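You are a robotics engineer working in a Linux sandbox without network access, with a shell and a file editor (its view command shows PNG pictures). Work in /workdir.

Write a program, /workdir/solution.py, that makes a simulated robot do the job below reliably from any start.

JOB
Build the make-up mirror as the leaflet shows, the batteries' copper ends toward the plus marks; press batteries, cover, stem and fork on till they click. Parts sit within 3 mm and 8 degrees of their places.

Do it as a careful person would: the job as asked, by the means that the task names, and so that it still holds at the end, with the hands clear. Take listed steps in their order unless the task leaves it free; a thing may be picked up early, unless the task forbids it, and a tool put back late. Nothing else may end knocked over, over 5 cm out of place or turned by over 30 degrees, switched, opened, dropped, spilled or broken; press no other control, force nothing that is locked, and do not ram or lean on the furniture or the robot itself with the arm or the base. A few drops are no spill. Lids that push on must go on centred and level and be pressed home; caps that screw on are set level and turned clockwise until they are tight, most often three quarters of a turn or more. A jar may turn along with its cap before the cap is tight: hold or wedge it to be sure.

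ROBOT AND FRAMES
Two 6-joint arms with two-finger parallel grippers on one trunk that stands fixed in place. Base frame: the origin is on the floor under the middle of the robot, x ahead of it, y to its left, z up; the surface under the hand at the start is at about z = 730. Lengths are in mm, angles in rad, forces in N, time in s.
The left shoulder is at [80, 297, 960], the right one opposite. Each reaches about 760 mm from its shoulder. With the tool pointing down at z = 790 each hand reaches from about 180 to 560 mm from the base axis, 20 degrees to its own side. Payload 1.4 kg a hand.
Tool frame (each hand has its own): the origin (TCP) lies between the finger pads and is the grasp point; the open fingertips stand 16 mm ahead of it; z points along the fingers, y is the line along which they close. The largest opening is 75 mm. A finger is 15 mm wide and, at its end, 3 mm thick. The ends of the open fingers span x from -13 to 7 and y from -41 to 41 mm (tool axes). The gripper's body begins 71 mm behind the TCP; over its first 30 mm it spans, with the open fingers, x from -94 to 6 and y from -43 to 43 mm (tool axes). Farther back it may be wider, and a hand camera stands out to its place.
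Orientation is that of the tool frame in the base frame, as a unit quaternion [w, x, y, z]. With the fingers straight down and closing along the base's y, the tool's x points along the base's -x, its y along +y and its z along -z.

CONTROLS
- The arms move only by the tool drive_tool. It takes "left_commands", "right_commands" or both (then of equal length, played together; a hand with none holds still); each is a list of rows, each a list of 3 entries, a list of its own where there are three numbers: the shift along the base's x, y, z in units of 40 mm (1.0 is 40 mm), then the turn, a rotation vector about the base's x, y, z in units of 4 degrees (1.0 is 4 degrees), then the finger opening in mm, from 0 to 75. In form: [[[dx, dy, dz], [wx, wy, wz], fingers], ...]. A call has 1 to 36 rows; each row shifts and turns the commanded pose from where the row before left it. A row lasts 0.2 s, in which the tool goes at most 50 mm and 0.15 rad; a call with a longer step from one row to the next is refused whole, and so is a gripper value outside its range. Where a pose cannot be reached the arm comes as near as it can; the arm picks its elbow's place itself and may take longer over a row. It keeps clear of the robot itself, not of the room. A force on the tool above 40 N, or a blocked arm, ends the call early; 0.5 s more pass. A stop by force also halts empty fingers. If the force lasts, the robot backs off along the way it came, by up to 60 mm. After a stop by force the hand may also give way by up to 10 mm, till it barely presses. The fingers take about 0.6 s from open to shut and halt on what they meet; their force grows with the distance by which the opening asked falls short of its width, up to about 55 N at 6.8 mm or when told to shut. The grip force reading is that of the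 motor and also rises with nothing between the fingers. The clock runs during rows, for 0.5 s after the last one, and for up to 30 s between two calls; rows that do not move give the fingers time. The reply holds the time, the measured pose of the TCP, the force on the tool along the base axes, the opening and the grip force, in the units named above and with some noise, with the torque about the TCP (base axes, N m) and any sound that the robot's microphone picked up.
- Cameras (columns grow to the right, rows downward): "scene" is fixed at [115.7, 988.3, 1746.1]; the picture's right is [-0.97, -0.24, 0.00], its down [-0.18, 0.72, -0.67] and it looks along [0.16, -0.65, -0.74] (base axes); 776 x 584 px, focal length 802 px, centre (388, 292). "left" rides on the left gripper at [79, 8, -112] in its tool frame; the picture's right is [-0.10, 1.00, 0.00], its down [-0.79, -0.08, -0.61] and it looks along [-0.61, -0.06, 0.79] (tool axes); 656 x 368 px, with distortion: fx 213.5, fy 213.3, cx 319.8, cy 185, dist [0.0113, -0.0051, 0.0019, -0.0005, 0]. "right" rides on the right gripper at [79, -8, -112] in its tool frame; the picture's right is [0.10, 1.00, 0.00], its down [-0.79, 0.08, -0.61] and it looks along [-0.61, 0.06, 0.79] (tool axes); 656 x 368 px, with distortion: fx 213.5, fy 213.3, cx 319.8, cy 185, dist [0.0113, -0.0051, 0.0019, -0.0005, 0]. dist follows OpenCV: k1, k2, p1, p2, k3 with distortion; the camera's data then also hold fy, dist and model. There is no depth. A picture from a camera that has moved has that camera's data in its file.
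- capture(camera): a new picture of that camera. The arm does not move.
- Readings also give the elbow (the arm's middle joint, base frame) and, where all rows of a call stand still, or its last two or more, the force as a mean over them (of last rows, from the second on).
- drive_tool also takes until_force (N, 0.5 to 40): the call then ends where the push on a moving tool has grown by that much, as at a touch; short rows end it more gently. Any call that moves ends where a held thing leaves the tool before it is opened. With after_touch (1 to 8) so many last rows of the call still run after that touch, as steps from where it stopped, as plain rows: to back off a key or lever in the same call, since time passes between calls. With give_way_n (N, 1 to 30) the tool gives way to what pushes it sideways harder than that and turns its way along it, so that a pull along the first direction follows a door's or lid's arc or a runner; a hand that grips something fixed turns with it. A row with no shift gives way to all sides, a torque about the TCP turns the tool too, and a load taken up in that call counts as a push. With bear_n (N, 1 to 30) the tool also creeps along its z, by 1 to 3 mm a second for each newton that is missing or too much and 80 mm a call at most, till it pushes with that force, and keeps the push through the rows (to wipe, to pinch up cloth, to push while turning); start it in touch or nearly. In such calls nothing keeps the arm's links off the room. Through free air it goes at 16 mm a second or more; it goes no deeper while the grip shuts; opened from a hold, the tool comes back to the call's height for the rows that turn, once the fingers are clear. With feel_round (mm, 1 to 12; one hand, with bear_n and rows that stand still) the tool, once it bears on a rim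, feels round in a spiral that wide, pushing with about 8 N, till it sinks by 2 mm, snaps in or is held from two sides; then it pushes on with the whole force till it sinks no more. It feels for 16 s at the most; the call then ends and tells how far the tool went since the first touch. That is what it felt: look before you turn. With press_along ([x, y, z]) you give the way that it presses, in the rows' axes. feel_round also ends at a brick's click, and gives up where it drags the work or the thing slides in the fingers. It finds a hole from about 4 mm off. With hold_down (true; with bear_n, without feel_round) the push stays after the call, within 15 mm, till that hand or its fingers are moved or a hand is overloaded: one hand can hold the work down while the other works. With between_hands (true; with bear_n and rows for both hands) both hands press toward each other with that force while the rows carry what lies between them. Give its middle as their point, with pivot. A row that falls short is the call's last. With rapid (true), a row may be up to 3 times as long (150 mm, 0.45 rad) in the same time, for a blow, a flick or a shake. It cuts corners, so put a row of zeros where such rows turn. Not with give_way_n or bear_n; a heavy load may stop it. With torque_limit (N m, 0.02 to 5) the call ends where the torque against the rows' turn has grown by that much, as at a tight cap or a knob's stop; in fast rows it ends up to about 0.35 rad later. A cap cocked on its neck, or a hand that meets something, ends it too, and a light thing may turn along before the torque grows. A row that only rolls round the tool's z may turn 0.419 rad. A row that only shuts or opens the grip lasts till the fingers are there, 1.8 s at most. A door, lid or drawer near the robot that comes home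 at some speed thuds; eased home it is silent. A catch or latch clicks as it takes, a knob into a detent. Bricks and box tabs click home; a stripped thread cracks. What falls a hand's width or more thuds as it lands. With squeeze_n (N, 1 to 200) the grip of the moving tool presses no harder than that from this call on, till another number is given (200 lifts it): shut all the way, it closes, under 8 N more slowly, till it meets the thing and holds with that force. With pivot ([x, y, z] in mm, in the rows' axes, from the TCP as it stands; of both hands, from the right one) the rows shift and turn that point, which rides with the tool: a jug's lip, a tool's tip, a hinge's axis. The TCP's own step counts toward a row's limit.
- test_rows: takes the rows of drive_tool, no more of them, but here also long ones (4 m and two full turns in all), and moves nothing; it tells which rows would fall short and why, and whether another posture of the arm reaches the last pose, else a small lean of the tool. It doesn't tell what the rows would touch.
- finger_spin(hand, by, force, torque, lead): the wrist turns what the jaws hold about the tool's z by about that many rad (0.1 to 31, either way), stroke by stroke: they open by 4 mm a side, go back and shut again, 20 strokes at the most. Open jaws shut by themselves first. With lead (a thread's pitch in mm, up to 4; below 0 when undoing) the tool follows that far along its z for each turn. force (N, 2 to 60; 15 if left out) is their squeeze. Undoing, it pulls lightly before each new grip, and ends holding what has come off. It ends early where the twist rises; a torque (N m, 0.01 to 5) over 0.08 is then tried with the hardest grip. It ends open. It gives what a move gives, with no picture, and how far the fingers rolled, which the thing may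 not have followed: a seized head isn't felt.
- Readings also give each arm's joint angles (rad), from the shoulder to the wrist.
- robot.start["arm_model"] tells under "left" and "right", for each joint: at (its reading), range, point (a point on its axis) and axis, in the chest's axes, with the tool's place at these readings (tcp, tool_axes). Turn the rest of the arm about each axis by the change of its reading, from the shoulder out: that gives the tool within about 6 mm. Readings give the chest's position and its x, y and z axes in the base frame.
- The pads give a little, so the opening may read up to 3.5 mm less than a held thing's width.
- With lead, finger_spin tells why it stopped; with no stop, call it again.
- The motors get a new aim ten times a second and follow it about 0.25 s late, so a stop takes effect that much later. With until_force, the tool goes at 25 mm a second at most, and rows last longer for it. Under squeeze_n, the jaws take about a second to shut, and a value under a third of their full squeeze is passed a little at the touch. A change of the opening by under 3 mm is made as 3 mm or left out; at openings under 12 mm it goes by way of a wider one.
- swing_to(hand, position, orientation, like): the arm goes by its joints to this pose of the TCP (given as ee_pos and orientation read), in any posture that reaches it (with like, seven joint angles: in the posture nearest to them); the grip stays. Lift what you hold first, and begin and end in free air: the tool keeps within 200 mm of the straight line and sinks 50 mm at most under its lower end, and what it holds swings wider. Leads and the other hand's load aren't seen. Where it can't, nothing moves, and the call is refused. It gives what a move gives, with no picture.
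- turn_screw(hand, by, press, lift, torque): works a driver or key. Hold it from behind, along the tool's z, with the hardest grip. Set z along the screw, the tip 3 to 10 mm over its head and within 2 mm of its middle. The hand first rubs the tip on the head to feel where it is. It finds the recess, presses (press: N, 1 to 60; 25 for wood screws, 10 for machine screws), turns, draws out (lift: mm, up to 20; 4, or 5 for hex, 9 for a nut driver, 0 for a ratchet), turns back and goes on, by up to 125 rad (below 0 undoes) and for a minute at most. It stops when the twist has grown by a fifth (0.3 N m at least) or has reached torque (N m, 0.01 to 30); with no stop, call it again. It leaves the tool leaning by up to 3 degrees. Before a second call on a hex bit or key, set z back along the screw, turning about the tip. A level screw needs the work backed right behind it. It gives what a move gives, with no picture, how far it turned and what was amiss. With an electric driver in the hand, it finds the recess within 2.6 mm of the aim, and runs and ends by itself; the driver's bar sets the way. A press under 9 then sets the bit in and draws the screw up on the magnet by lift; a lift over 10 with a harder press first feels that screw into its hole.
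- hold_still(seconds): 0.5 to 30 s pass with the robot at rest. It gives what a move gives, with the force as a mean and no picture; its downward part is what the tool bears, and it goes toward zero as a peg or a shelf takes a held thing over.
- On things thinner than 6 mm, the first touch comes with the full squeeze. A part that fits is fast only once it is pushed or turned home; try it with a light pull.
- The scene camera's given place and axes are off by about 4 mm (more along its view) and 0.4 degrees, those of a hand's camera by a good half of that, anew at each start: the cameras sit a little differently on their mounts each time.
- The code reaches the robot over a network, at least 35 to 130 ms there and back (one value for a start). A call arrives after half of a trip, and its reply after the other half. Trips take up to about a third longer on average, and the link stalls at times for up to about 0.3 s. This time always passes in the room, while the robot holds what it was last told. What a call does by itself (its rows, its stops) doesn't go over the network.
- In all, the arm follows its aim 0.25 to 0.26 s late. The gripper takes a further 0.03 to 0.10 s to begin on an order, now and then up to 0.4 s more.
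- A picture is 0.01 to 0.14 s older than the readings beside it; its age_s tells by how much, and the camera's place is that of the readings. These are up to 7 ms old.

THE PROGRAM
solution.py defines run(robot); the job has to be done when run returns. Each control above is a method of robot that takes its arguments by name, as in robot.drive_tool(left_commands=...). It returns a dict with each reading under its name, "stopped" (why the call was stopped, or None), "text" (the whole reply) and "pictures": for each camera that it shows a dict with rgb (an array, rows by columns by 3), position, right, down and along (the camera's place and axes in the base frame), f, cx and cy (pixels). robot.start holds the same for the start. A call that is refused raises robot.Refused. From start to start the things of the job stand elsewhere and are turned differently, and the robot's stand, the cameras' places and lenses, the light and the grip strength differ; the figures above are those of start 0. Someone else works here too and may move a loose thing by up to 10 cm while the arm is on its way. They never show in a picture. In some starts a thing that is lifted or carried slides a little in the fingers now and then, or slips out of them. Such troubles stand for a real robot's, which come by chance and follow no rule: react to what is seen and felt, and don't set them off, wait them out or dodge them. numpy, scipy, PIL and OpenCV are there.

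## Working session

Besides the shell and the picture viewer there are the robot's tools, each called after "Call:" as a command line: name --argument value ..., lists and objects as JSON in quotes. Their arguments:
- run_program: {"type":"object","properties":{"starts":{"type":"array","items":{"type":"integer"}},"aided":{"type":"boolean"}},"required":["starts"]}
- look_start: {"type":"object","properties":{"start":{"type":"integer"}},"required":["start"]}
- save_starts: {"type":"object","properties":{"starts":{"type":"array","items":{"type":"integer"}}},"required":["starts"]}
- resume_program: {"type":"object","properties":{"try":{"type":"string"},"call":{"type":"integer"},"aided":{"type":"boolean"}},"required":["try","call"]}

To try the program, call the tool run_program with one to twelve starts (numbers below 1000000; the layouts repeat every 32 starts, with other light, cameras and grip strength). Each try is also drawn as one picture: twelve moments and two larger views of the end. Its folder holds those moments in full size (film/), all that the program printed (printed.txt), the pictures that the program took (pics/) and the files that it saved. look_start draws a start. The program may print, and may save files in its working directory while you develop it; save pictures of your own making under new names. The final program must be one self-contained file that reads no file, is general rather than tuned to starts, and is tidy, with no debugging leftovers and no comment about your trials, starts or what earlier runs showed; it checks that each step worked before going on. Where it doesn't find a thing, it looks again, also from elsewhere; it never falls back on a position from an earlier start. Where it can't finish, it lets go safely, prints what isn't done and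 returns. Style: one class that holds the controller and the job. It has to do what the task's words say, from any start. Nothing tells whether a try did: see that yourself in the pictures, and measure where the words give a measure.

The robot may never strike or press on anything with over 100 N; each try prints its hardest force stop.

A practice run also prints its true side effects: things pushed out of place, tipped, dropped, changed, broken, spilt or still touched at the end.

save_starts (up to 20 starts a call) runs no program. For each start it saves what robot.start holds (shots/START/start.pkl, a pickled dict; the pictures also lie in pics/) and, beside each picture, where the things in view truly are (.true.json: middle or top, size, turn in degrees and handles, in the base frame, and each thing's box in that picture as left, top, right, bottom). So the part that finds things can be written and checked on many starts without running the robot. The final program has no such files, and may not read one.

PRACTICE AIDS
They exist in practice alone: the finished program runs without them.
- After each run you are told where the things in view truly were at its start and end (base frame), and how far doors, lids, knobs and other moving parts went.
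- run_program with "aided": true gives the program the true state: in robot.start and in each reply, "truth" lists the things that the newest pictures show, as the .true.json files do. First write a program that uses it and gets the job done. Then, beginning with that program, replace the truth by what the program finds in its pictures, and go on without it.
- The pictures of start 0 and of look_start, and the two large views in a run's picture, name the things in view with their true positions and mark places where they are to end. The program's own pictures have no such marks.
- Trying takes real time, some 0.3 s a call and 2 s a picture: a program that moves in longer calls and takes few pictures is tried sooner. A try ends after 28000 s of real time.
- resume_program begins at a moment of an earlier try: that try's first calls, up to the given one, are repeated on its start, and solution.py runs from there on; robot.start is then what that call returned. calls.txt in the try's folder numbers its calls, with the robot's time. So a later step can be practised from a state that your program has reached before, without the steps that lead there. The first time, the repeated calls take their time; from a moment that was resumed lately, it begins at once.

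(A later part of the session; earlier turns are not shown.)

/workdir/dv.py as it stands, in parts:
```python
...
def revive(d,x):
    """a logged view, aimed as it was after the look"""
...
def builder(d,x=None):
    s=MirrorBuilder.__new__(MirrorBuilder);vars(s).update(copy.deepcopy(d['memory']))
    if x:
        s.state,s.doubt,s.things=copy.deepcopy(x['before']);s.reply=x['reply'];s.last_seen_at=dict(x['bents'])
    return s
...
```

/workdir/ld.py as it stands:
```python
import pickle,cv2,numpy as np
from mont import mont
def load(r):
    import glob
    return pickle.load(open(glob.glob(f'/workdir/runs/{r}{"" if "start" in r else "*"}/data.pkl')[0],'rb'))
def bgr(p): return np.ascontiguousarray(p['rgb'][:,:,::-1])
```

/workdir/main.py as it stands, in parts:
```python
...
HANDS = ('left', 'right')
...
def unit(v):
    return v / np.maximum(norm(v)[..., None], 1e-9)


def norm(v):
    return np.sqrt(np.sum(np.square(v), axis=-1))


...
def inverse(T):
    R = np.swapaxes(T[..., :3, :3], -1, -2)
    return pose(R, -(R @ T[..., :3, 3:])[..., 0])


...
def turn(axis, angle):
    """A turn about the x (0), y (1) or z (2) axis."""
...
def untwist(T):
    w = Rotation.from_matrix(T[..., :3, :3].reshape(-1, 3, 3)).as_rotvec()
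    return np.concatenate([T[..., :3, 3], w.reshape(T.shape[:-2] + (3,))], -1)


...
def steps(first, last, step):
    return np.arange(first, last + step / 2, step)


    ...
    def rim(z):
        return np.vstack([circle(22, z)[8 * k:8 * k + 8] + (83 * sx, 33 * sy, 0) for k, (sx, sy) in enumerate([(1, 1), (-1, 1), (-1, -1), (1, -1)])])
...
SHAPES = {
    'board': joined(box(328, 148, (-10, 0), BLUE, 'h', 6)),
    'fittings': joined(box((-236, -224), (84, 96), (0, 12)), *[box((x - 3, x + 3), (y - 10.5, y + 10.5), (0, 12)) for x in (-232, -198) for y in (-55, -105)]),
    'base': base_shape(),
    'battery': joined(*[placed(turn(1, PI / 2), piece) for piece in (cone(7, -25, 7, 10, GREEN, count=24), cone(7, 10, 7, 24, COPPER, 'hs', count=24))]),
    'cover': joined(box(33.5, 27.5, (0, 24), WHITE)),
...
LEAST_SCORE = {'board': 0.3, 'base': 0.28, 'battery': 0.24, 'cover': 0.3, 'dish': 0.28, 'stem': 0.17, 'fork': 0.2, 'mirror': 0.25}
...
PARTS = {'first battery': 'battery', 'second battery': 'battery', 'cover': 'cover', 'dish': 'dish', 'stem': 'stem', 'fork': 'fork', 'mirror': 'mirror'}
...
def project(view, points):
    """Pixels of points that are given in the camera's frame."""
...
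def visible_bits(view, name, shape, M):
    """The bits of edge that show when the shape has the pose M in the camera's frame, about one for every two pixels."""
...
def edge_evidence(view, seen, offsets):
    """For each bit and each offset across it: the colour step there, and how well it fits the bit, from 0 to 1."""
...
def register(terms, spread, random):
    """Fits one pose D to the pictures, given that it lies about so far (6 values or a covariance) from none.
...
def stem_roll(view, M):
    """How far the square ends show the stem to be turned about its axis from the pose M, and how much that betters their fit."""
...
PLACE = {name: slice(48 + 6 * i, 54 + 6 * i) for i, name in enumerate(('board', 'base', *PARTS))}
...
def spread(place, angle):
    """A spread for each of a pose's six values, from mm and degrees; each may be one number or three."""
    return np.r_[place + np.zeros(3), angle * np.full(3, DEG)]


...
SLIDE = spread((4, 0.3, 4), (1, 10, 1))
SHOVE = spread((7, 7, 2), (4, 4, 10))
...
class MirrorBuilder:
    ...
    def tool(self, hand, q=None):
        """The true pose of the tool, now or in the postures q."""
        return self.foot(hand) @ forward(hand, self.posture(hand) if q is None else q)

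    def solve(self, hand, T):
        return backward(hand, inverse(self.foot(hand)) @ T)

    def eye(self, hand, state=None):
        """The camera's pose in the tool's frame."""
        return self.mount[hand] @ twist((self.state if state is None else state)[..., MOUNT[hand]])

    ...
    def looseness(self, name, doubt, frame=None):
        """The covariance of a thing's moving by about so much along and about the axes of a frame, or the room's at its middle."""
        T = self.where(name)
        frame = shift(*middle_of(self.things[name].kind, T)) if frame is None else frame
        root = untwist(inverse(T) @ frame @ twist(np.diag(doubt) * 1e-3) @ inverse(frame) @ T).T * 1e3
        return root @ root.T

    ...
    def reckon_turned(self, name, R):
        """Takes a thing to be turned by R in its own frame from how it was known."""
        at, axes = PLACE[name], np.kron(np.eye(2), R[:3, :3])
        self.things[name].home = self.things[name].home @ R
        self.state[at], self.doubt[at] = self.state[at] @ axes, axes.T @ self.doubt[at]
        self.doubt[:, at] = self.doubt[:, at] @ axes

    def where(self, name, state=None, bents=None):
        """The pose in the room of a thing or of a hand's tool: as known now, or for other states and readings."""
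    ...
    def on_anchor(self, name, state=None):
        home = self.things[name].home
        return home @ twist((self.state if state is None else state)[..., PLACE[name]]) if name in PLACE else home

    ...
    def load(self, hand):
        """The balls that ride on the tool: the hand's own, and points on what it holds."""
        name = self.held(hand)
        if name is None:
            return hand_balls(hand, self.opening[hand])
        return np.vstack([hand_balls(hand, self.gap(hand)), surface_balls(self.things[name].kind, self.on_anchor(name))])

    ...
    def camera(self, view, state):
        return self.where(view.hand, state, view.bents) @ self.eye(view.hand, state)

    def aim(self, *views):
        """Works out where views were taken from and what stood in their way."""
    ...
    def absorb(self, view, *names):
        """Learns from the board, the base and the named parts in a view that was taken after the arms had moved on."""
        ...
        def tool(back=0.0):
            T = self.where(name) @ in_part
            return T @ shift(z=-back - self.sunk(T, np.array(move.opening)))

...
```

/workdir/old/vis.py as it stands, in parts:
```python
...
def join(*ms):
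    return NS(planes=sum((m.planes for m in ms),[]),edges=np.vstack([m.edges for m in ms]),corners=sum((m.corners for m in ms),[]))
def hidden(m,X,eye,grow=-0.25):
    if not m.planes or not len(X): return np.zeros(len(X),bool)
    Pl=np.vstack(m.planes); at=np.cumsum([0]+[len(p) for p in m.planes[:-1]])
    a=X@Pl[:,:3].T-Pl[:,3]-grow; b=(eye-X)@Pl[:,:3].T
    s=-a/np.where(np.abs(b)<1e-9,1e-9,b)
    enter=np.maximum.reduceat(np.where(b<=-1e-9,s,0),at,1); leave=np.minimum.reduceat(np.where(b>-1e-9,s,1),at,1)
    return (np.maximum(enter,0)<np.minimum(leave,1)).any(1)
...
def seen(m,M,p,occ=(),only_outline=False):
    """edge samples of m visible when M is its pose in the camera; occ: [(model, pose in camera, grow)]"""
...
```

```bash
cd /workdir; cat dev.py ck.py tr.py sv.py build.sh ed solution.py
```

```text
"""development wrapper: records pictures and replies"""
from main import *
import main
import pickle,time,copy,traceback,sys,os,glob
np.set_printoptions(suppress=True,precision=1,linewidth=170)
class Rec:
    def __init__(s,r,n=0): s.r=r;s.start=r.start;s.Refused=r.Refused;s.n=n;s.calls=[]
    def __getattr__(s,name):
        def f(**k):
            x=getattr(s.r,name)(**k);s.n+=1;s.last=x
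            extra=[l[:150] for l in x['text'].split('\n') if not l.startswith(KNOWN) and 'heard: snap'!=l] if name!='capture' else []
            if extra or x['stopped']: print('  ',s.n,'TEXT',extra,x['stopped'])
            s.calls.append((s.n,name,k,{a:b for a,b in x.items() if a!='pictures'}));return x
        return f
LIMIT=1300
KNOWN=('time_s','left_','right_','chest','left joints','right joints')
class Dev(MirrorBuilder):
    def __init__(s,robot,resume=None):
        s.log=[];s.moves=[];s.t0=time.time()
        if resume:
            d=pickle.load(open(resume,'rb'));n=d.pop('n');vars(s).update(d);s.robot=Rec(robot,n)
            s.grips={k:grips(k) for k in ALIKE}
        else: super().__init__(Rec(robot))
    def memory(s): return {k:v for k,v in vars(s).items() if k not in('robot','log','moves','grips','t0','survey','take_stock')}
    def checkpoint(s,label,quiet=False):
        pickle.dump(dict(s.memory(),n=s.robot.n,reply={k:x for k,x in s.reply.items() if k!='pictures'}),open('ck_%d.pkl'%s.robot.n,'wb'))
        if not quiet: print('#',s.robot.n,label,'t=%.0f'%s.reply['time_s'])
    def say(s,*a): print(' ',s.robot.n,*a)
    def off(s,name): return s.offset(name)/spread(1,1)
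    def advance(s,name):
        s.checkpoint(name,True)
        try: return super().advance(name)
        except Failure as e: s.say('TROUBLE',e);raise
    def install(s,name):
        if name in s.done: return
        super().install(name);s.say(name,'DONE',s.off(name) if name in('dish','mirror') else '','t=%.0f'%s.reply['time_s'])
    def plan_move(s,name):
        m=super().plan_move(name);tl=lambda T:np.arccos(min(1,-T[2,2]))/DEG
        if np.isfinite(m.cost) and (m.tool is not None or not m.seated): s.say('plan',name[:6],m.hand[0],'w%d'%m.hold['width'],'tilt',m.tool is not None and int(tl(m.tool)),int(tl(m.goal@m.hold['pose'])),'cost %.1f'%m.cost,'seat' if m.seated else 'spot')
        return m
    def peck(s,name,aside):
        s.trace=[]
        try: r=super().peck(name,aside)
        finally: t=s.trace;s.trace=None
        s.say('peck',r,*t[1:None if r else -1]);return r
    def note(s,h,tag):
        if getattr(s,'trace',None) is not None: s.trace.append(tag+'(%.1f %.1f %.1f)'%tuple(s.off(s.held(h))[:3]))
    def glide(s,h,*a,**k): super().glide(h,*a,**k);s.note(h,'')
    def trim(s,h,*a):
        n=s.robot.n;super().trim(h,*a);s.note(h,'t%d'%(s.robot.n-n))
    def jiggle(s,name,f): super().jiggle(name,f);s.note(s.things[name].anchor,'j')
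    def press(s,h,point,most):
        s.forces=[];s.pt=point,carry(inverse(s.tool(h)),point[None]);super().press(h,point,most)
        if most: s.say('press',s.heard_click,len(s.forces)-1,*s.forces[-2:-1])
        del s.forces
    def send(s,h,*a,**k):
        if time.time()-s.t0>LIMIT: raise KeyError('dev time limit')
        r=super().send(h,*a,**k)
        if hasattr(s,'forces'): s.forces.append('%dN'%s.reply[h+'_contact_force'][2]+str(carry(s.tool(h),s.pt[1])[0]-s.pt[0]))
        return r
    def learn(s,v,name):
        T=s.where(name);r=super().learn(v,name)
        if r and v.scores[name][2]: s.say('upset',name,untwist(inverse(T)@s.where(name))/spread(1,1),'%.2f'%v.scores[name][0])
        return r
    def spot(s,views,name,*a):
        r=super().spot(views,name,*a)
        if a or not r: s.say('spot',name,r,r and middle_of(s.things[name].kind,s.where(name)))
        return r
    def second_eye(s,name):
        r=super().second_eye(name)
        if not r: s.say('no second eye')
        return r
    def snap(s,h):
        v=super().snap(h);s.log.append(v);v.picture=s.robot.last['pictures'][h];v.truth=s.robot.last.get('truth');v.reply={k:x for k,x in s.reply.items() if k!='pictures'};v.call=s.robot.n
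        v.before=(s.state.copy(),s.doubt.copy(),copy.deepcopy(s.things));return v
    def absorb(s,v,*names):
        super().absorb(v,*names);v.names=names;v.after={n:(t.kind,s.where(n)) for n,t in s.things.items()};v.cam=v.camera.copy();v.scr=[(n,T,g) for n,_,T,g in v.screens]
    def follow(s,h,path,*a,**k):
        super().follow(h,path,*a,**k);s.moves.append((s.robot.n,h,path,s.posture(h),s.trail[h].copy(),k.get('free',False),s.tool(h)[:3,3]-s.tool(h,path[-1])[:3,3]))
    def dump(s):
        views=[{k:x for k,x in vars(v).items() if k not in('image','maps','screens')} for v in s.log]
        for v in views: v['picture']=dict(v['picture'],rgb=cv2.imencode('.jpg',np.asarray(v['picture']['rgb'],np.uint8),[cv2.IMWRITE_JPEG_QUALITY,99,cv2.IMWRITE_JPEG_SAMPLING_FACTOR,0x111111])[1].tobytes())
        pickle.dump(dict(views=views,memory=s.memory(),calls=s.robot.calls,moves=s.moves,start={k:v for k,v in s.robot.start.items() if k!='pictures'}),open('data.pkl','wb'))
        print('real %.0f s'%(time.time()-s.t0))
def start(robot):
    """a fresh builder, or that of the checkpoint which fits the moment resumed"""
    if robot.start.get('time_s',9)<1: return Dev(robot)
    return Dev(robot,open('/workdir/resume.txt').read().strip())
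def sc(v): return ' '.join('%s %.2f/%d'%(k[:5],a,b) for k,(a,b,*_) in v.scores.items())

def job(robot):
    s=start(robot)
    try:
        if 'board' in s.things: s.survey=lambda:None;s.take_stock=lambda v:None
        s.build()
    except Exception: print('CRASH',repr(sys.exc_info()[1]),[(f.name,f.lineno) for f in traceback.extract_tb(sys.exc_info()[2]) if 'main' in f.filename][-5:])
    s.dump()
from dv import *
import pickle
def ck(run,n):
    d=pickle.load(open(f'/workdir/runs/{run}/ck_{n}.pkl','rb'));d.pop('n');s=MirrorBuilder.__new__(MirrorBuilder);vars(s).update(d);s.grips={k:grips(k) for k in ALIKE};return s
def why(s,h,q):
    out={}
    for n,x in s.scenery().items(): out[n]=s.clearance(h,q[None],None,{n:x},True)[0]
    out['other']=s.clearance(h,q[None],None,{})[0]
    return {k:round(v,1) for k,v in out.items() if v<35}
"""tr.py run name a b: estimate against truth, in the base's frame"""
from dv import *
import sys
d=load(sys.argv[1]);n=sys.argv[2];np.set_printoptions(precision=1)
for x in d['views']:
    if int(sys.argv[3])<=x['call']<=int(sys.argv[4]) and n in x.get('after',{}):
        k,T=x['after'][n];t=[t for t in x['truth'] or [] if t['name'].endswith(k)];c=carry(T,((SHAPES[k].low+SHAPES[k].high)/2)[None])[0]
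        t=min(t,key=lambda t:norm(c-t['centre'])) if t else None
        print(x['call'],x['hand'][0],' '.join('%s%.2f'%(m[:3],s[0]) for m,s in x['scores'].items()),'est',c,'tilt %.0f yaw %.0f'%(np.arccos(min(1,T[2,2]))/DEG,np.arctan2(T[1,0],T[0,0])/DEG),t and ('err',c-t['centre'],t.get('tilt'),t.get('yaw')),'gap',x['gaps'][x['hand']])
"""sv.py run first last [zoom] [plain]: the views of a run between two calls, with the model drawn in"""
from dv import *
import sys
d=load(sys.argv[1]);a,b=int(sys.argv[2]),int(sys.argv[3]);k=float(sys.argv[4]) if len(sys.argv)>4 else 2;ims=[];lab=[]
for x in d['views']:
    if a<=x['call']<=b:
        v=revive(d,x);names=[n for n in list(v.names)+['base','board'] if n in v.after]
        items=[(n,SHAPES[v.after[n][0]],v.after[n][1],(0,0,255) if n in v.names else (0,255,0)) for n in names]
        at=middle_of(*v.after[names[0]]) if names else None
        ims.append(draw(v,[] if len(sys.argv)>5 else items,k,(500,400) if k>1 else None,at));lab.append('%d %s '%(v.call,v.hand[0])+' '.join('%s%.2f'%(n[:3],s[0]) for n,s in v.scores.items()))
save(ims,3 if k>1 else 2,1,lab)
#!/bin/sh
cd /workdir; cat src/[a-z]_*.py > main.py
#!/usr/bin/env python
"""stdin: '@@ file', then '<<<<' old '====' new '>>>>' or '[[[[ from ... upto' new ']]]]' (upto END = to the end)"""
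import sys,re,os
out={}
for m in re.finditer(r'^@@ (\S+)$|^<<<<\n(.*?)\n====\n(.*?)\n?>>>>$|^\[\[\[\[ ([^\n]*?) \.\.\. ([^\n]*)\n(.*?)^\]\]\]\]$',sys.stdin.read(),re.S|re.M):
    if m[1]: p='/workdir/src/'+m[1]+'.py' if '.' not in m[1] else '/workdir/'+m[1];out.setdefault(p,open(p).read());continue
    s=out[p];a=m[2] or m[4]
    if s.count(a)!=1: print('SKIPPED',s.count(a),a[:80]);continue
    if m[2]: out[p]=s.replace(a,m[3])
    else:
        i=s.rfind('\n',0,s.index(a))+1;j=len(s) if m[5]=='END' else s.rfind('\n',0,s.index(m[5],s.index(a)+1))+1;out[p]=s[:i]+m[6]+s[j:]
for p,s in out.items(): open(p,'w').write(s)
os.system('/workdir/build.sh')
import sys; sys.path.insert(0,'/workdir')
import dev
def run(robot): dev.job(robot)
```

```bash
cd /workdir && ls runs | tail -12; cat runs/028_start32/printed.txt | cut -c1-220 | tail -50; cat dv.py
```

```text
025_start32
025_start33
025_start35
025_start37
026_start32
026_start33
027_start33
027_start35
028_start32
028_start35
028_start36
028_start37
  37 plan first  l w14 tilt 0 0 cost 2.2 seat
  39 TROUBLE the first battery is not where it was
  43 upset base [-1.2  1.5  0.   0.   0.  -0.1] 0.55
  45 spot first battery True [216.3 149.1 739.4]
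  45 plan first  l w14 tilt 8 0 cost 1.0 seat
   53 TEXT ['stopped in row 5 (left hand): the held thing left the tool; the commanded pose is now the measured one'] stopped in row 5 (left hand): the held thing left the tool; the commanded pose is now the measured one
  53 TROUBLE the left arm was held up
  53 TROUBLE the first battery slipped out of the fingers
  59 spot first battery True [214. 147. 738.]
  59 plan first  l w14 tilt 23 23 cost 1.8 seat
   68 TEXT ['stopped in row 5 (left hand): the held thing left the tool; the commanded pose is now the measured one'] stopped in row 5 (left hand): the held thing left the tool; the commanded pose is now the measured one
  68 TROUBLE the left arm was held up
  68 TROUBLE the first battery slipped out of the fingers
  74 spot first battery True [278.3 112.7 748.8]
  74 plan first  l w14 tilt 0 0 cost 0.7 seat
   84 TEXT ['stopped in row 5 (left hand): the held thing left the tool; the commanded pose is now the measured one'] stopped in row 5 (left hand): the held thing left the tool; the commanded pose is now the measured one
  84 TROUBLE the left arm was held up
  84 TROUBLE the first battery slipped out of the fingers
  90 spot first battery True [357.7 118.4 748.7]
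  90 TROUBLE the first battery cannot be moved by either hand
Giving up: the first battery is not where it was; the left arm was held up; the first battery slipped out of the fingers; the first battery cannot be moved by either hand.
Not fitted: first battery, second battery, cover, dish, stem, fork, mirror.
real 254 s
from main import *
from ld import *
import json
def make_view(p,camera): return Record(camera=camera,screens=[],balls=np.zeros((0,4)),**develop(p))
def given(p):
    U,_,V=np.linalg.svd(np.array([p['right'],p['down'],p['along']]).T); return pose(U@V,p['position'])
def truth(s):
    T={}
    for c in ('scene','left','right'):
        for t in json.load(open(f'/workdir/shots/{s%32}/pics/000_{c}.true.json'))['things']: T[(t['name'],tuple(t['centre']))]=t
    return list(T.values())
def draw(view,items,k=2,crop=None,at=None):
    im=cv2.resize((view.image[:,:,::-1]*255).astype(np.uint8),None,fx=k,fy=k,interpolation=cv2.INTER_CUBIC);c=None
    for name,shape,T,col in items:
        s=visible_bits(view,name,shape,inverse(view.camera)@T);u=(s.pixels+.5)*k-.5
        if c is None and len(u): c=(u.min(0)+u.max(0))/2
        for x,y in u: cv2.circle(im,(int(x*16),int(y*16)),11,col,-1,cv2.LINE_AA,4)
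    if at is not None: c=project(view,carry(inverse(view.camera),np.array([at],float)))[0]*k
    if crop:
        if c is None: c=np.array(im.shape[1::-1])/2
        c=np.clip(c,np.array(crop)/2,np.array(im.shape[1::-1])-np.array(crop)/2)
        im=cv2.getRectSubPix(im,crop,(float(round(c[0])),float(round(c[1]))))
    return np.ascontiguousarray(im[::-1,::-1])
def save(ims,cols,scale=1,labels=None,name='a'): cv2.imwrite(f'/workdir/v/{name}.png',mont(ims,cols,scale,labels))
np.set_printoptions(suppress=True,precision=2,linewidth=170)
import glob
class Fake:
    def __init__(s,d): s.start=d['start'];s.d=d
    def capture(s,camera):
        v=[v for v in s.d['views'] if v['hand']==camera][0];return dict(pictures={camera:v['picture']})
def replay(n,verbose=False):
    """the survey of an old run, through the present code"""
    d=load(glob.glob(f'/workdir/runs/01[456]_start{32+n%32}')[0].split('/')[-1]);s=MirrorBuilder(Fake(d));s.mount=d['mount'];s.robot=None;views=[]
    for x in d['views']:
        v=make_view(x['picture'],None);h=x['hand'];o=other_hand(h);v.hand=h;v.gaps=x['gaps'];v.scores={};v.picture=x['picture']
        v.bents={h:x['bent'],o:x['other']-d['state'][ZERO[o]]};views.append(v)
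    s.aim(*views[:2]);s.put('unknown','unknown',np.eye(4))
    s.put('board','board',find_board(views[:2]),spread((25,25,0),(0,0,6)))
    for v in views[:2]: s.absorb(v)
    board=s.where('board')
    s.put('base','base',board@shift(0,20),spread((1.5,1.5,0),(0,0,.5)),'board');s.put('fittings','fittings',board,anchor='board')
    s.put('rack','rack',board@shift(225,85),anchor='board');s.put('mirror','mirror',board@shift(225,85,59),spread(1,1.5),'board')
    for v in views[2:]: s.absorb(v)
    return s,views
def alltruth(s,views):
    T={}
    for v in views:
        for t in v.truth or []:
            key=[k for k in T if k[0]==t['name'] and (t['name']!='battery' or norm(np.array(k[1])-t['centre'])<25)]
            T[key[0] if key else (t['name'],tuple(t['centre']))]=t
    return list(T.values())
def cam_of(view): return view.camera
def revive(d,x):
    """a logged view, aimed as it was after the look"""
    v=Record(**x);p=x['picture']
    if isinstance(p['rgb'],bytes): p=dict(p,rgb=cv2.imdecode(np.frombuffer(p['rgb'],np.uint8),1))
    vars(v).update(develop(p))
    if hasattr(v,'cam'):
        v.camera=v.cam;v.screens=[(n,finger_shape(v.gaps[n]) if n in HANDS else SHAPES[v.after[n][0]],T,g) for n,T,g in v.scr]
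    else: v.screens=[];v.after={};v.names=()
    return v
def builder(d,x=None):
    s=MirrorBuilder.__new__(MirrorBuilder);vars(s).update(copy.deepcopy(d['memory']))
    if x:
        s.state,s.doubt,s.things=copy.deepcopy(x['before']);s.reply=x['reply'];s.last_seen_at=dict(x['bents'])
    return s
import copy
```

```bash
cd /workdir && cat runs/028_start37/printed.txt | cut -c1-220 | tail -70; ls runs/028_start37 | head -20
```

```text
  209 stem DONE  t=351
  209 plan fork l w10 tilt 5 10 cost 6.2 spot
  218 upset base [ 0.1  0.1  0.   0.   0.  -1.1] 0.67
  218 plan fork l w10 tilt False 10 cost 6.3 spot
  225 plan fork l w10 tilt 1 90 cost 4.9 seat
  240 upset fork [ 0.2  1.7 -0.2  6.4 -0.1  0.3] 0.49
  244 peck True t1(0.1 -0.7 20.7) (0.2 0.6 6.0) (0.1 -1.2 3.7)
  252 upset fork [-0.7  1.8  0.6  0.1  0.3  0.1] 0.48
  259 press True 3 15N[-1.6  0.3 -1.2]
  261 fork DONE  t=451
  261 plan mirror r w14 tilt 40 40 cost 2.1 seat
  283 peck False t2(-0.6 -0.0 31.3) (0.6 -0.5 22.0) j(0.2 -0.5 21.9) j(-0.7 -1.4 21.8)
  294 peck False t4(0.7 1.2 28.6) (0.8 1.3 21.7) j(-0.2 1.0 21.6) j(-1.3 0.5 21.7)
  301 peck False t0(0.4 0.5 27.1) (0.4 0.2 22.6) j(-0.3 1.0 22.6) j(-0.4 0.7 22.5)
  309 peck False t0(-2.4 -1.0 28.7) (0.2 -2.4 20.6) j(0.5 -2.1 20.4) j(0.0 -2.1 20.0)
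  316 peck False t0(1.3 0.6 29.4) (2.1 -1.4 20.6) j(1.7 -1.5 20.6) j(1.3 -1.4 20.2)
  325 peck True t2(-2.4 -3.0 26.8) (-2.0 -2.3 19.8) j(-0.4 -1.2 18.7) j(-2.1 -1.2 8.3) (-1.1 -1.7 2.5)
  334 upset mirror [ 2.1  0.8 -3.7 -1.   1.1  0.2] 0.41
  334 TROUBLE the mirror is not home
Traceback (most recent call last):
  File "/workdir/dev.py", line 95, in job
    s.build()
    ~~~~~~~^^
  File "/workdir/main.py", line 1786, in build
    self.install(name)
    ~~~~~~~~~~~~^^^^^^
  File "/workdir/dev.py", line 36, in install
    super().install(name);s.say(name,'DONE',s.off(name) if name in('dish','mirror') else '','t=%.0f'%s.reply['time_s'])
    ~~~~~~~~~~~~~~~^^^^^^
  File "/workdir/main.py", line 1772, in install
    self.advance(name)
    ~~~~~~~~~~~~^^^^^^
  File "/workdir/dev.py", line 32, in advance
    try: return super().advance(name)
                ~~~~~~~~~~~~~~~^^^^^^
  File "/workdir/main.py", line 1754, in advance
    return self.finish(name)
           ~~~~~~~~~~~^^^^^^
  File "/workdir/main.py", line 1729, in finish
    if not self.inspect(name, *self.support(name)):
           ~~~~~~~~~~~~^^^^^^^^^^^^^^^^^^^^^^^^^^^
  File "/workdir/main.py", line 1322, in inspect
    views.append(self.look(hand, *others, name))
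                 ~~~~~~~~~^^^^^^^^^^^^^^^^^^^^^
  File "/workdir/main.py", line 1221, in look
    self.absorb(view, *names)
    ~~~~~~~~~~~^^^^^^^^^^^^^^
  File "/workdir/dev.py", line 77, in absorb
    super().absorb(v,*names);v.names=names;v.after={n:(t.kind,s.where(n)) for n,t in s.things.items()};v.cam=v.camera.copy();v.scr=[(n,T,g) for n,_,T,g in v.screens]
    ~~~~~~~~~~~~~~^^^^^^^^^^
  File "/workdir/main.py", line 1216, in absorb
    view.shows = {name: self.learn(view, name) for name in dict.fromkeys(('board', 'base', *names))
                        ~~~~~~~~~~^^^^^^^^^^^^
  File "/workdir/dev.py", line 62, in learn
    T=s.where(name);r=super().learn(v,name)
                      ~~~~~~~~~~~~~^^^^^^^^
  File "/workdir/main.py", line 1179, in learn
    fit, upset = register(terms, cover, self.random), 0
                 ~~~~~~~~^^^^^^^^^^^^^^^^^^^^^^^^^^^
  File "/workdir/main.py", line 625, in register
    D = D @ twist(search(gather(terms, D, round(reach), 1.0), prior, untwist(D), random))
                  ~~~~~~^^^^^^^^^^^^^^^^^^^^^^^^^^^^^^^^^^^^^^^^^^^^^^^^^^^^^^^^^^^^^^^^
  File "/workdir/main.py", line 585, in search
    root = np.linalg.cholesky(np.linalg.inv(3 * moved / (spread * reach) ** 2 + prior * (0.4 / spread)))
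numpy.linalg.LinAlgError: Matrix is not positive definite
real 1253 s
calls.txt
ck_114.pkl
ck_122.pkl
ck_155.pkl
ck_163.pkl
ck_175.pkl
ck_179.pkl
ck_182.pkl
ck_190.pkl
ck_209.pkl
ck_218.pkl
ck_225.pkl
ck_233.pkl
ck_248.pkl
ck_261.pkl
ck_270.pkl
ck_329.pkl
ck_334.pkl
ck_37.pkl
ck_46.pkl
```

```bash
cd /workdir && cat > t40.py <<'E'
from dv import *
d=load('028_start32')
for n,name,k,x in d['calls']:
    if 46<=n<=86 and name=='drive_tool':
        h='left' if 'left_commands' in k else 'right'
        rows=k[h+'_commands']
        print(n,h,len(rows),'open',rows[-1][2],{a:b for a,b in k.items() if 'commands' not in a},'gap',x[h+'_finger_gap'],'F',x[h+'_finger_force'],x[h+'_ee_pos'],x['time_s'],x['stopped'] and 'STOP')
E
python t40.py
```

```text
46 left 16 open 32.0 {} gap 32.0 F 0.1 [226.8, 151.9, 812.0] 101.5 None
48 left 9 open 32.0 {} gap 32.0 F 0.2 [219.3, 153.2, 772.2] 104.1 None
50 left 2 open 32.0 {} gap 32.0 F 0.1 [219.8, 151.8, 773.6] 105.5 None
51 left 6 open 32.0 {} gap 32.0 F 0.1 [215.7, 151.7, 749.3] 107.3 None
52 left 3 open 0.0 {'squeeze_n': 45} gap 12.8 F 38.7 [217.0, 151.3, 748.1] 109.1 None
53 left 5 open 0.0 {} gap 0.0 F 13.4 [217.4, 151.2, 776.9] 110.7 STOP
54 left 9 open 0.0 {} gap 0.0 F 13.5 [359.1, 108.0, 846.0] 113.3 None
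56 left 18 open 0.0 {} gap 0.0 F 13.4 [193.8, 192.2, 914.7] 117.9 None
58 left 19 open 0.0 {} gap 0.0 F 13.1 [264.6, 17.0, 855.0] 122.8 None
60 left 23 open 32.0 {} gap 32.0 F 0.0 [217.6, 178.1, 806.7] 128.9 None
62 left 10 open 32.0 {} gap 32.0 F 0.0 [215.1, 163.6, 769.1] 131.8 None
64 left 6 open 32.0 {} gap 32.0 F 0.1 [212.7, 155.8, 747.3] 133.9 None
65 left 3 open 0.0 {'squeeze_n': 45} gap 12.6 F 38.9 [215.3, 153.2, 746.6] 135.7 None
66 left 6 open 0.0 {} gap 12.6 F 38.9 [216.1, 153.2, 775.3] 137.6 None
68 left 11 open 0.0 {} gap 0.0 F 15.7 [335.4, 134.7, 820.1] 139.8 STOP
69 left 8 open 0.0 {} gap 0.0 F 16.3 [366.5, 129.5, 918.6] 142.3 None
71 left 17 open 0.0 {} gap 0.0 F 15.6 [330.6, -36.1, 845.1] 146.7 None
73 left 24 open 0.0 {} gap 0.0 F 16.1 [276.1, 128.8, 933.3] 152.6 None
75 left 17 open 32.0 {} gap 32.0 F 0.2 [277.2, 117.0, 822.1] 157.8 None
77 left 10 open 32.0 {} gap 32.0 F 0.0 [276.7, 111.6, 781.1] 160.7 None
79 left 2 open 32.0 {} gap 32.0 F 0.1 [279.1, 114.0, 782.1] 162.0 None
80 left 6 open 32.0 {} gap 32.0 F 0.1 [277.7, 114.2, 756.2] 163.8 None
81 left 3 open 0.0 {'squeeze_n': 45} gap 12.9 F 38.0 [275.5, 114.2, 755.8] 165.6 None
82 left 6 open 0.0 {} gap 12.9 F 37.6 [273.8, 114.0, 784.3] 167.5 None
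84 left 10 open 0.0 {} gap 0.0 F 11.7 [376.4, 143.6, 819.4] 169.7 STOP
85 left 8 open 0.0 {} gap 0.0 F 11.5 [390.7, 130.4, 907.3] 172.0 None
```

```bash
cd /workdir && for r in runs/02[3-8]_*; do echo $r $(grep -c "left the tool" $r/printed.txt) $(grep -c "not where it was" $r/printed.txt) $(grep -c DONE $r/printed.txt); done; head -5 runs/028_start32/calls.txt; ls runs/028_start32 | grep -v ck_; cat t12.py; cat t11.py
```

```text
runs/023_start34 0 0 0
runs/024_start34 0 0 7
runs/025_start32 0 0 4
runs/025_start33 0 0 5
runs/025_start35 1 0 4
runs/025_start37 0 0 5
runs/026_start32 1 0 2
runs/026_start33 0 0 7
runs/027_start33 0 0 3
runs/027_start35 0 0 0
runs/028_start32 3 2 0
runs/028_start35 0 0 4
runs/028_start36 0 0 6
runs/028_start37 0 0 7
1 0.7 s capture
2 0.8 s capture
3 5.5 s drive_tool
4 7.9 s drive_tool
5 8.0 s capture
calls.txt
data.pkl
film
film.png
pics
printed.txt
solution.py
from dv import *
import sys,time
G={k:grips(k) for k in ALIKE}
for n in map(int,sys.argv[1:]):
    s=pickle.load(open(f'cache/s{n}.pkl','rb'));s.grips=G;out=[];t=time.time()
    for name in PARTS:
        o=name[:4]+':'
        for k in range(3):
            try: m=s.plan_move(name)
            except Failure as e: o+='FAIL';m=Record(goal=s.seats(name)[len(s.seats(name))//2],seated=True)
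            else:
                tl=lambda T:np.arccos(min(1,-T[2,2]))/DEG
                o+='%s%d/%d(%.1f)'%(m.hand[0].upper(),tl(m.tool),tl(m.goal@m.hold['pose']),m.cost)
            s.put(name,PARTS[name],m.goal,spread(1,1),'base')
            if m.seated: break
        out.append(o)
    print(n,'x%d'%s.where('base')[0,3],' '.join(out),'%.0fs'%(time.time()-t),flush=True)
from dv import *
import sys,time
for n in map(int,sys.argv[1:]):
    t=time.time();s,views=replay(n);t1=time.time()-t;s.take_stock(views);s.grips=None
    pickle.dump(s,open(f'cache/s{n}.pkl','wb'))
    print(n,'%.0f %.0f'%(t1,time.time()-t),' '.join('%d/%d'%tuple(100*v.scores.get(k,(0,0))[0]*(v.scores.get(k,(0,0))[1]>25) for k in('board','base')) for v in views),untwist(s.on_anchor('base'))[:3],flush=True)
```

```bash
cd /workdir && ./ed <<'E'
@@ e_look
[[[[ def learn(self, view, name): ... def absorb(self
    def learn(self, view, name):
        """Fits a thing in a view and corrects all that is known by it. Tells whether it is there; None if it is hidden."""
        kind, anchor = self.things[name].kind, self.things[name].anchor
        states = self.state + np.vstack([np.zeros(len(self.state)), 1e-4 * np.eye(len(self.state))])
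        M = inverse(self.camera(view, states)) @ self.where(name, states, view.bents)
        H = untwist(inverse(M[0]) @ M[1:]).T / 1e-4
        own = H[:, PLACE[name]]
        cover = H @ self.doubt @ H.T + np.diag((spread(0.2, 0.25) if name in PARTS else spread((0.1, 0.1, 0.2), 0.03)) ** 2)
        terms = [(view, name, SHAPES[kind], M[0], np.eye(4))]
        fit, upset = register(terms, cover, self.random), np.zeros((6, 6))
        if fit.support < 25:
            return None
        if fit.score < 1.35 * LEAST_SCORE[kind]:
            wider = register(terms, 4 * cover, self.random)
            fit = wider if wider.merit > fit.merit + 2 else fit
        gained = 0
        if name in self.things.keys() - self.done - {'board'}:
            moved = self.looseness(name, SLIDE, self.tool(anchor)) if anchor in HANDS else self.looseness(name, SHOVE)
            moved = self.looseness(name, SHOVE * (1, 1, 0, 0, 0, 1)) if name == 'base' else moved
            wider = register(terms, cover + own @ moved @ own.T, self.random)
            gained = wider.merit - fit.merit
            fit, upset = (wider, moved) if wider.merit > fit.merit + 3 else (fit, upset)
        view.scores[name] = fit.score, fit.support, np.any(upset), gained
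        if fit.score < LEAST_SCORE[kind]:
            return False
        cover += own @ upset @ own.T
        self.doubt[PLACE[name], PLACE[name]] += upset
        gain = self.doubt @ H.T @ np.linalg.inv(cover)
        self.state += gain @ untwist(fit.pose)
        self.doubt -= gain @ (cover - np.linalg.inv(np.linalg.inv(cover) + 0.5 * fit.information)) @ gain.T
        self.doubt = (self.doubt + self.doubt.T) / 2
        if name == 'stem' and name not in self.done:
            roll, evidence = stem_roll(view, M[0] @ fit.pose)
            self.reckon_turned(name, turn(2, roll * (evidence > 1 + 4 * abs(roll))))
        self.aim(view)
        return True

]]]]
E
cat > t41.py <<'E'
"""innovations of board and base in each view"""
from dv import *
import sys
np.set_printoptions(precision=1)
for run in sys.argv[1:]:
    d=load(run);print(run)
    for x in d['views']:
        if 'base' not in x['scores'] or not x['scores']['base'][2]: continue
        s=builder(d,x);s.done=set();v=revive(d,x);v.scores={};s.lost=set()
        prev=[y for y in d['views'] if y['call']<x['call']][-1]
        s.last_seen_at=dict(prev['bents'])
        T=s.on_anchor('base');s.absorb(v)
        t=[t for t in x['truth'] or [] if 'base' in t['name']]
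        print(x['call'],x['hand'][0],x['names'],{k:(round(a[0],2),int(a[1]),round(a[3],1)) for k,a in v.scores.items()},untwist(inverse(T)@s.on_anchor('base'))/spread(1,1),t and (t[0]['centre'],t[0].get('yaw')),'dist %d'%norm(v.camera[:3,3]-s.where('base')[:3,3]))
E
python t41.py 028_start32 028_start35 028_start36 028_start37 | sed 's/np.float64//g'
```

```text
028_start32
43 l () {'board': ((0.71), 143, 0), 'base': ((0.55), 256, (3.1))} [-1.2  1.6  0.   0.   0.  -0.1] ([422.0, 112.0, 758.0], -86.0) dist 361
028_start35
47 l ('first battery',) {'board': ((0.66), 64, 0), 'base': ((0.48), 566, (8.5))} [-1.5  0.3  0.   0.   0.   0.1] ([412.0, 51.0, 758.0], -84.0) dist 182
111 r ('dish',) {'board': ((0.73), 138, 0), 'base': ((0.57), 60, (6.4))} [ 1.   0.8  0.   0.   0.  -1.1] ([412.0, 51.0, 758.0], -84.0) dist 447
120 r ('dish',) {'board': ((0.68), 108, 0), 'base': ((0.76), 255, (5.6))} [-1.9 -1.8  0.   0.   0.   0.4] ([412.0, 51.0, 758.0], -84.0) dist 241
028_start36
27 l () {'board': ((0.73), 134, 0), 'base': ((0.57), 493, (4.3))} [-0.6  1.7  0.   0.   0.  -0.2] ([485.0, 107.0, 758.0], -87.0) dist 332
39 l ('first battery',) {'board': ((0.8), 181, 0), 'base': ((0.55), 58, (4.5))} [-0.2  1.2  0.   0.   0.  -0.5] ([485.0, 107.0, 758.0], -87.0) dist 315
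140 r ('stem',) {'board': ((0.67), 43, 0), 'base': ((0.36), 41, (4.0))} [-2.   2.7  0.   0.   0.  -2.2] ([485.0, 107.0, 758.0], -87.0) dist 332
152 l ('stem',) {'board': ((0.78), 66, 0), 'base': ((0.68), 90, (7.0))} [1.5 0.3 0.  0.  0.  0.2] ([485.0, 107.0, 758.0], -87.0) dist 94
156 l ('stem',) {'board': ((0.79), 66, 0), 'base': ((0.59), 86, (5.3))} [1.3 0.6 0.  0.  0.  0.2] ([485.0, 107.0, 758.0], -87.0) dist 100
158 l ('stem',) {'board': ((0.77), 177, 0), 'base': ((0.94), 67, (7.9))} [-1.5 -2.   0.   0.   0.  -0.2] ([485.0, 107.0, 758.0], -87.0) dist 274
192 l ('fork',) {'board': ((0.78), 105, 0), 'base': ((0.53), 70, (7.0))} [2.4 1.8 0.  0.  0.  0.6] ([485.0, 107.0, 758.0], -87.0) dist 399
202 l ('stem', 'fork') {'board': ((0.77), 87, 0), 'base': ((0.73), 280, (4.4))} [-2.9 -0.4  0.   0.   0.  -0.4] ([485.0, 107.0, 758.0], -87.0) dist 326
028_start37
37 l () {'board': ((0.61), 170, 0), 'base': ((0.55), 545, (3.5))} [-0.7 -1.1  0.   0.   0.   0.1] ([489.0, -29.0, 758.0], -87.0) dist 350
39 l ('first battery',) {'board': ((0.75), 74, 0), 'base': ((0.47), 668, (4.1))} [1.7 1.3 0.  0.  0.  0. ] ([489.0, -29.0, 758.0], -87.0) dist 246
101 l ('second battery',) {'board': ((0.71), 73, 0), 'base': ((0.59), 340, (3.9))} [-1.5  0.3  0.   0.   0.   0.1] ([490.0, -29.0, 758.0], -87.0) dist 235
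157 r ('dish',) {'board': ((0.71), 145, 0), 'base': ((0.58), 85, (3.5))} [ 0.   1.8  0.   0.   0.  -0.1] ([490.0, -29.0, 758.0], -88.0) dist 435
218 l ('fork',) {'board': ((0.75), 51, 0), 'base': ((0.66), 27, (5.0))} [ 0.1  0.1  0.   0.   0.  -1.1] ([490.0, -29.0, 758.0], -88.0) dist 372
```

```bash
cd /workdir && cat > t42.py <<'E'
"""bundle check of board/base model: face offsets"""
from dv import *
import sys,scipy.sparse as sp,scipy.sparse.linalg as sl
np.set_printoptions(precision=2)
def measure(v,name,kind,T):
    M=inverse(v.camera)@T;seen=visible_bits(v,name,SHAPES[kind],M)
    if len(seen.local)<5: return None
    offs=steps(-2,2,0.5);step,fit=edge_evidence(v,seen,offs)
    a,b,c=step[:,:-2],step[:,1:-1],step[:,2:];peak=(b>=a)&(b>c)
    at=np.where(peak,offs[1:-1]+0.25*(a-c)/np.minimum(a-2*b+c,-1e-6),0);merit=peak*fit[:,1:-1]
    ch=np.arange(len(at)),(merit*np.exp(-(at/2)**2*1.5)).argmax(1)
    pull=np.stack([((project(v,seen.points+0.1*ax)-seen.pixels)*seen.across).sum(1)*10 for ax in np.eye(3)],1)
    return Record(at=at[ch],w=merit[ch]*np.minimum(seen.length,3)/3,pull=pull,seen=seen,M=M)
rows=[];keys={}
def K(k): return keys.setdefault(k,len(keys))
for run in sys.argv[1:]:
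    d=load(run)
    for x in d['views'][2:]:
        if x['call']>46: break
        v=revive(d,x);rng=np.random.default_rng(0)
        rel=d['views'][15]['after'];B=x['after']['board'][1];Ts={'board':B,'base':B@inverse(rel['board'][1])@rel['base'][1]}
        f=register([(v,n,SHAPES[n],np.eye(4),inverse(v.camera)@T) for n,T in Ts.items()],spread(1,0.3),rng)
        v.camera=v.camera@inverse(f.pose)
        for n,T in Ts.items():
            m=measure(v,n,n,T)
            if m is None: continue
            for i in range(len(m.at)):
                if m.w[i]<0.05: continue
                p=m.seen.local[i];pl=m.pull[i]@m.M[:3,:3];r={}
                for j,c in enumerate(np.r_[m.pull[i],np.cross(m.seen.points[i],m.pull[i])/300]): r[K(('v',run,x['call'],j))]=c
                uv=(m.seen.pixels[i]-v.centre)/v.focal
                r[K(('lens f%',run,v.hand))]=uv@m.seen.across[i]*2.13
                r[K(('lens k%',run,v.hand))]=uv@m.seen.across[i]*2.13*(uv@uv)
                for j in (0,1): r[K(('lens c',run,v.hand,j))]=m.seen.across[i][j]
                if m.seen.rim[i]: r[K(('dil',run,n))]=1
                if n=='board':
                    j=0 if abs(abs(p[0])-328)<.01 else 1
                    r[K(('board half',j,bool(m.seen.rim[i])))]=pl[j]*np.sign(p[j])
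                else:
                    for j,c in enumerate((pl[0],pl[1],np.cross(p,pl)[2]/100)): r[K(('v',run,'base',j))]=c
                    if abs(abs(p[0])-104.9)<.3: r[K(('base half x',round(p[2])))]=pl[0]*np.sign(p[0])
                    elif abs(abs(p[1])-54.9)<.3: r[K(('base half y',round(p[2])))]=pl[1]*np.sign(p[1])
                    elif p[0]>30 and p[2]==28:
                        r[K(('ring x',))]=pl[0];rad=p[:2]-(64,0);r[K(('ring r',round(norm(rad))))]=pl[:2]@unit(rad)
                    elif p[0]<-30 and p[2]>22.5: r[K(('holder x',))]=pl[0]
                    if p[2] in (0,22,28,36,37,33.5): r[K(('z',p[2]))]=pl[2]
                rows.append((r,m.at[i],m.w[i]))
A=sp.csr_matrix(([c for r,_,_ in rows for c in r.values()],([i for i,(r,_,_) in enumerate(rows) for _ in r],[k for r,_,_ in rows for k in r])))
b=np.array([r[1] for r in rows]);w0=np.array([r[2] for r in rows])
for lens in (0,1):
    pr=np.array([1e-3 if k[0]=='v' else (1e6 if not lens else .05) if k[0].startswith('lens') else .1 for k in keys]);x=np.zeros(len(keys))
    for it in range(5):
        w=w0/(1+((b-A@x)/0.4)**2);N=(A.T@sp.diags(w)@A).toarray()+np.diag(pr);x=np.linalg.solve(N,A.T@(w*b))
    sd=np.sqrt(np.diag(np.linalg.inv(N)))*.3
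    print('rms',np.sqrt((w*(b-A@x)**2).sum()/w.sum()),'before',np.sqrt((w*b**2).sum()/w.sum()))
    print('; '.join('%s %.2f±%.2f'%(' '.join(str(a)[-12:] for a in k),x[i],sd[i]) for k,i in sorted(keys.items(),key=str) if k[0]!='v' and (lens or not k[0].startswith('lens'))))
E
python t42.py 028_start32 028_start35 028_start36 028_start37
```

```text
rms 0.23221352555170022 before 0.40375340538845544
base half x 0 0.24±0.02; base half x 1 0.12±0.32; base half x 11 0.20±0.31; base half x 13 0.23±0.23; base half x 16 0.24±0.35; base half x 18 0.28±0.23; base half x 21 0.14±0.26; base half x 22 0.25±0.02; base half x 4 0.27±0.27; base half x 6 0.26±0.24; base half x 9 0.12±0.25; base half y 0 0.12±0.03; base half y 1 -0.18±0.19; base half y 11 -0.05±0.17; base half y 13 -0.12±0.15; base half y 16 -0.31±0.18; base half y 18 -0.04±0.13; base half y 21 -0.15±0.16; base half y 22 0.08±0.01; base half y 4 -0.12±0.19; base half y 6 -0.20±0.21; base half y 9 0.03±0.16; board half 0 False 0.36±0.12; board half 0 True 1.15±0.08; board half 1 False 1.36±0.06; board half 1 True 0.64±0.05; dil 028_start32 base -0.05±0.01; dil 028_start32 board -0.72±0.04; dil 028_start35 base -0.14±0.01; dil 028_start35 board -0.52±0.04; dil 028_start36 base -0.14±0.01; dil 028_start36 board -0.62±0.04; dil 028_start37 base -0.18±0.01; dil 028_start37 board -0.62±0.04; holder x -0.18±0.02; ring r 24 1.28±0.03; ring r 27 -0.96±0.03; ring x 0.07±0.03; z 0.0 1.15±0.06; z 22.0 -0.48±0.03; z 28.0 -1.63±0.04; z 33.5 -0.03±0.04; z 36.0 -0.10±0.04; z 37.0 0.08±0.07
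rms 0.2284485224718023 before 0.4055426790110886
base half x 0 0.22±0.03; base half x 1 0.09±0.33; base half x 11 0.21±0.31; base half x 13 0.27±0.23; base half x 16 0.23±0.35; base half x 18 0.30±0.23; base half x 21 0.17±0.25; base half x 22 0.27±0.02; base half x 4 0.33±0.27; base half x 6 0.30±0.24; base half x 9 0.16±0.25; base half y 0 0.08±0.03; base half y 1 -0.15±0.18; base half y 11 -0.05±0.17; base half y 13 -0.09±0.15; base half y 16 -0.27±0.18; base half y 18 -0.03±0.13; base half y 21 -0.14±0.15; base half y 22 0.11±0.01; base half y 4 -0.11±0.18; base half y 6 -0.18±0.20; base half y 9 0.04±0.16; board half 0 False 1.07±0.15; board half 0 True 1.12±0.09; board half 1 False 1.43±0.06; board half 1 True 0.68±0.06; dil 028_start32 base -0.03±0.01; dil 028_start32 board -0.68±0.04; dil 028_start35 base -0.15±0.01; dil 028_start35 board -0.55±0.05; dil 028_start36 base -0.17±0.02; dil 028_start36 board -0.65±0.04; dil 028_start37 base -0.15±0.01; dil 028_start37 board -0.58±0.04; holder x -0.17±0.02; lens c 028_start32 left 0 -0.01±0.16; lens c 028_start32 left 1 -0.65±0.22; lens c 028_start32 right 0 -0.21±0.20; lens c 028_start32 right 1 -0.60±0.17; lens c 028_start35 left 0 -0.70±0.12; lens c 028_start35 left 1 -0.47±0.32; lens c 028_start35 right 0 0.11±0.22; lens c 028_start35 right 1 -0.56±0.24; lens c 028_start36 left 0 -0.03±0.22; lens c 028_start36 left 1 0.48±0.24; lens c 028_start36 right 0 0.05±0.27; lens c 028_start36 right 1 -0.02±0.30; lens c 028_start37 left 0 -1.97±0.17; lens c 028_start37 left 1 -1.50±0.23; lens c 028_start37 right 0 -0.03±0.23; lens c 028_start37 right 1 -1.02±0.25; lens f% 028_start32 left -0.25±0.11; lens f% 028_start32 right -0.09±0.11; lens f% 028_start35 left -0.07±0.14; lens f% 028_start35 right 0.14±0.14; lens f% 028_start36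 left 0.62±0.12; lens f% 028_start36 right -0.12±0.20; lens f% 028_start37 left -0.79±0.10; lens f% 028_start37 right 0.16±0.12; lens k% 028_start32 left -0.13±0.04; lens k% 028_start32 right 0.29±0.04; lens k% 028_start35 left 0.04±0.03; lens k% 028_start35 right 0.26±0.08; lens k% 028_start36 left -0.12±0.03; lens k% 028_start36 right -0.12±0.08; lens k% 028_start37 left 0.20±0.03; lens k% 028_start37 right 0.08±0.04; ring r 24 1.30±0.03; ring r 27 -0.95±0.03; ring x 0.09±0.03; z 0.0 1.04±0.06; z 22.0 -0.49±0.03; z 28.0 -1.68±0.04; z 33.5 -0.07±0.04; z 36.0 -0.10±0.04; z 37.0 0.02±0.07
```

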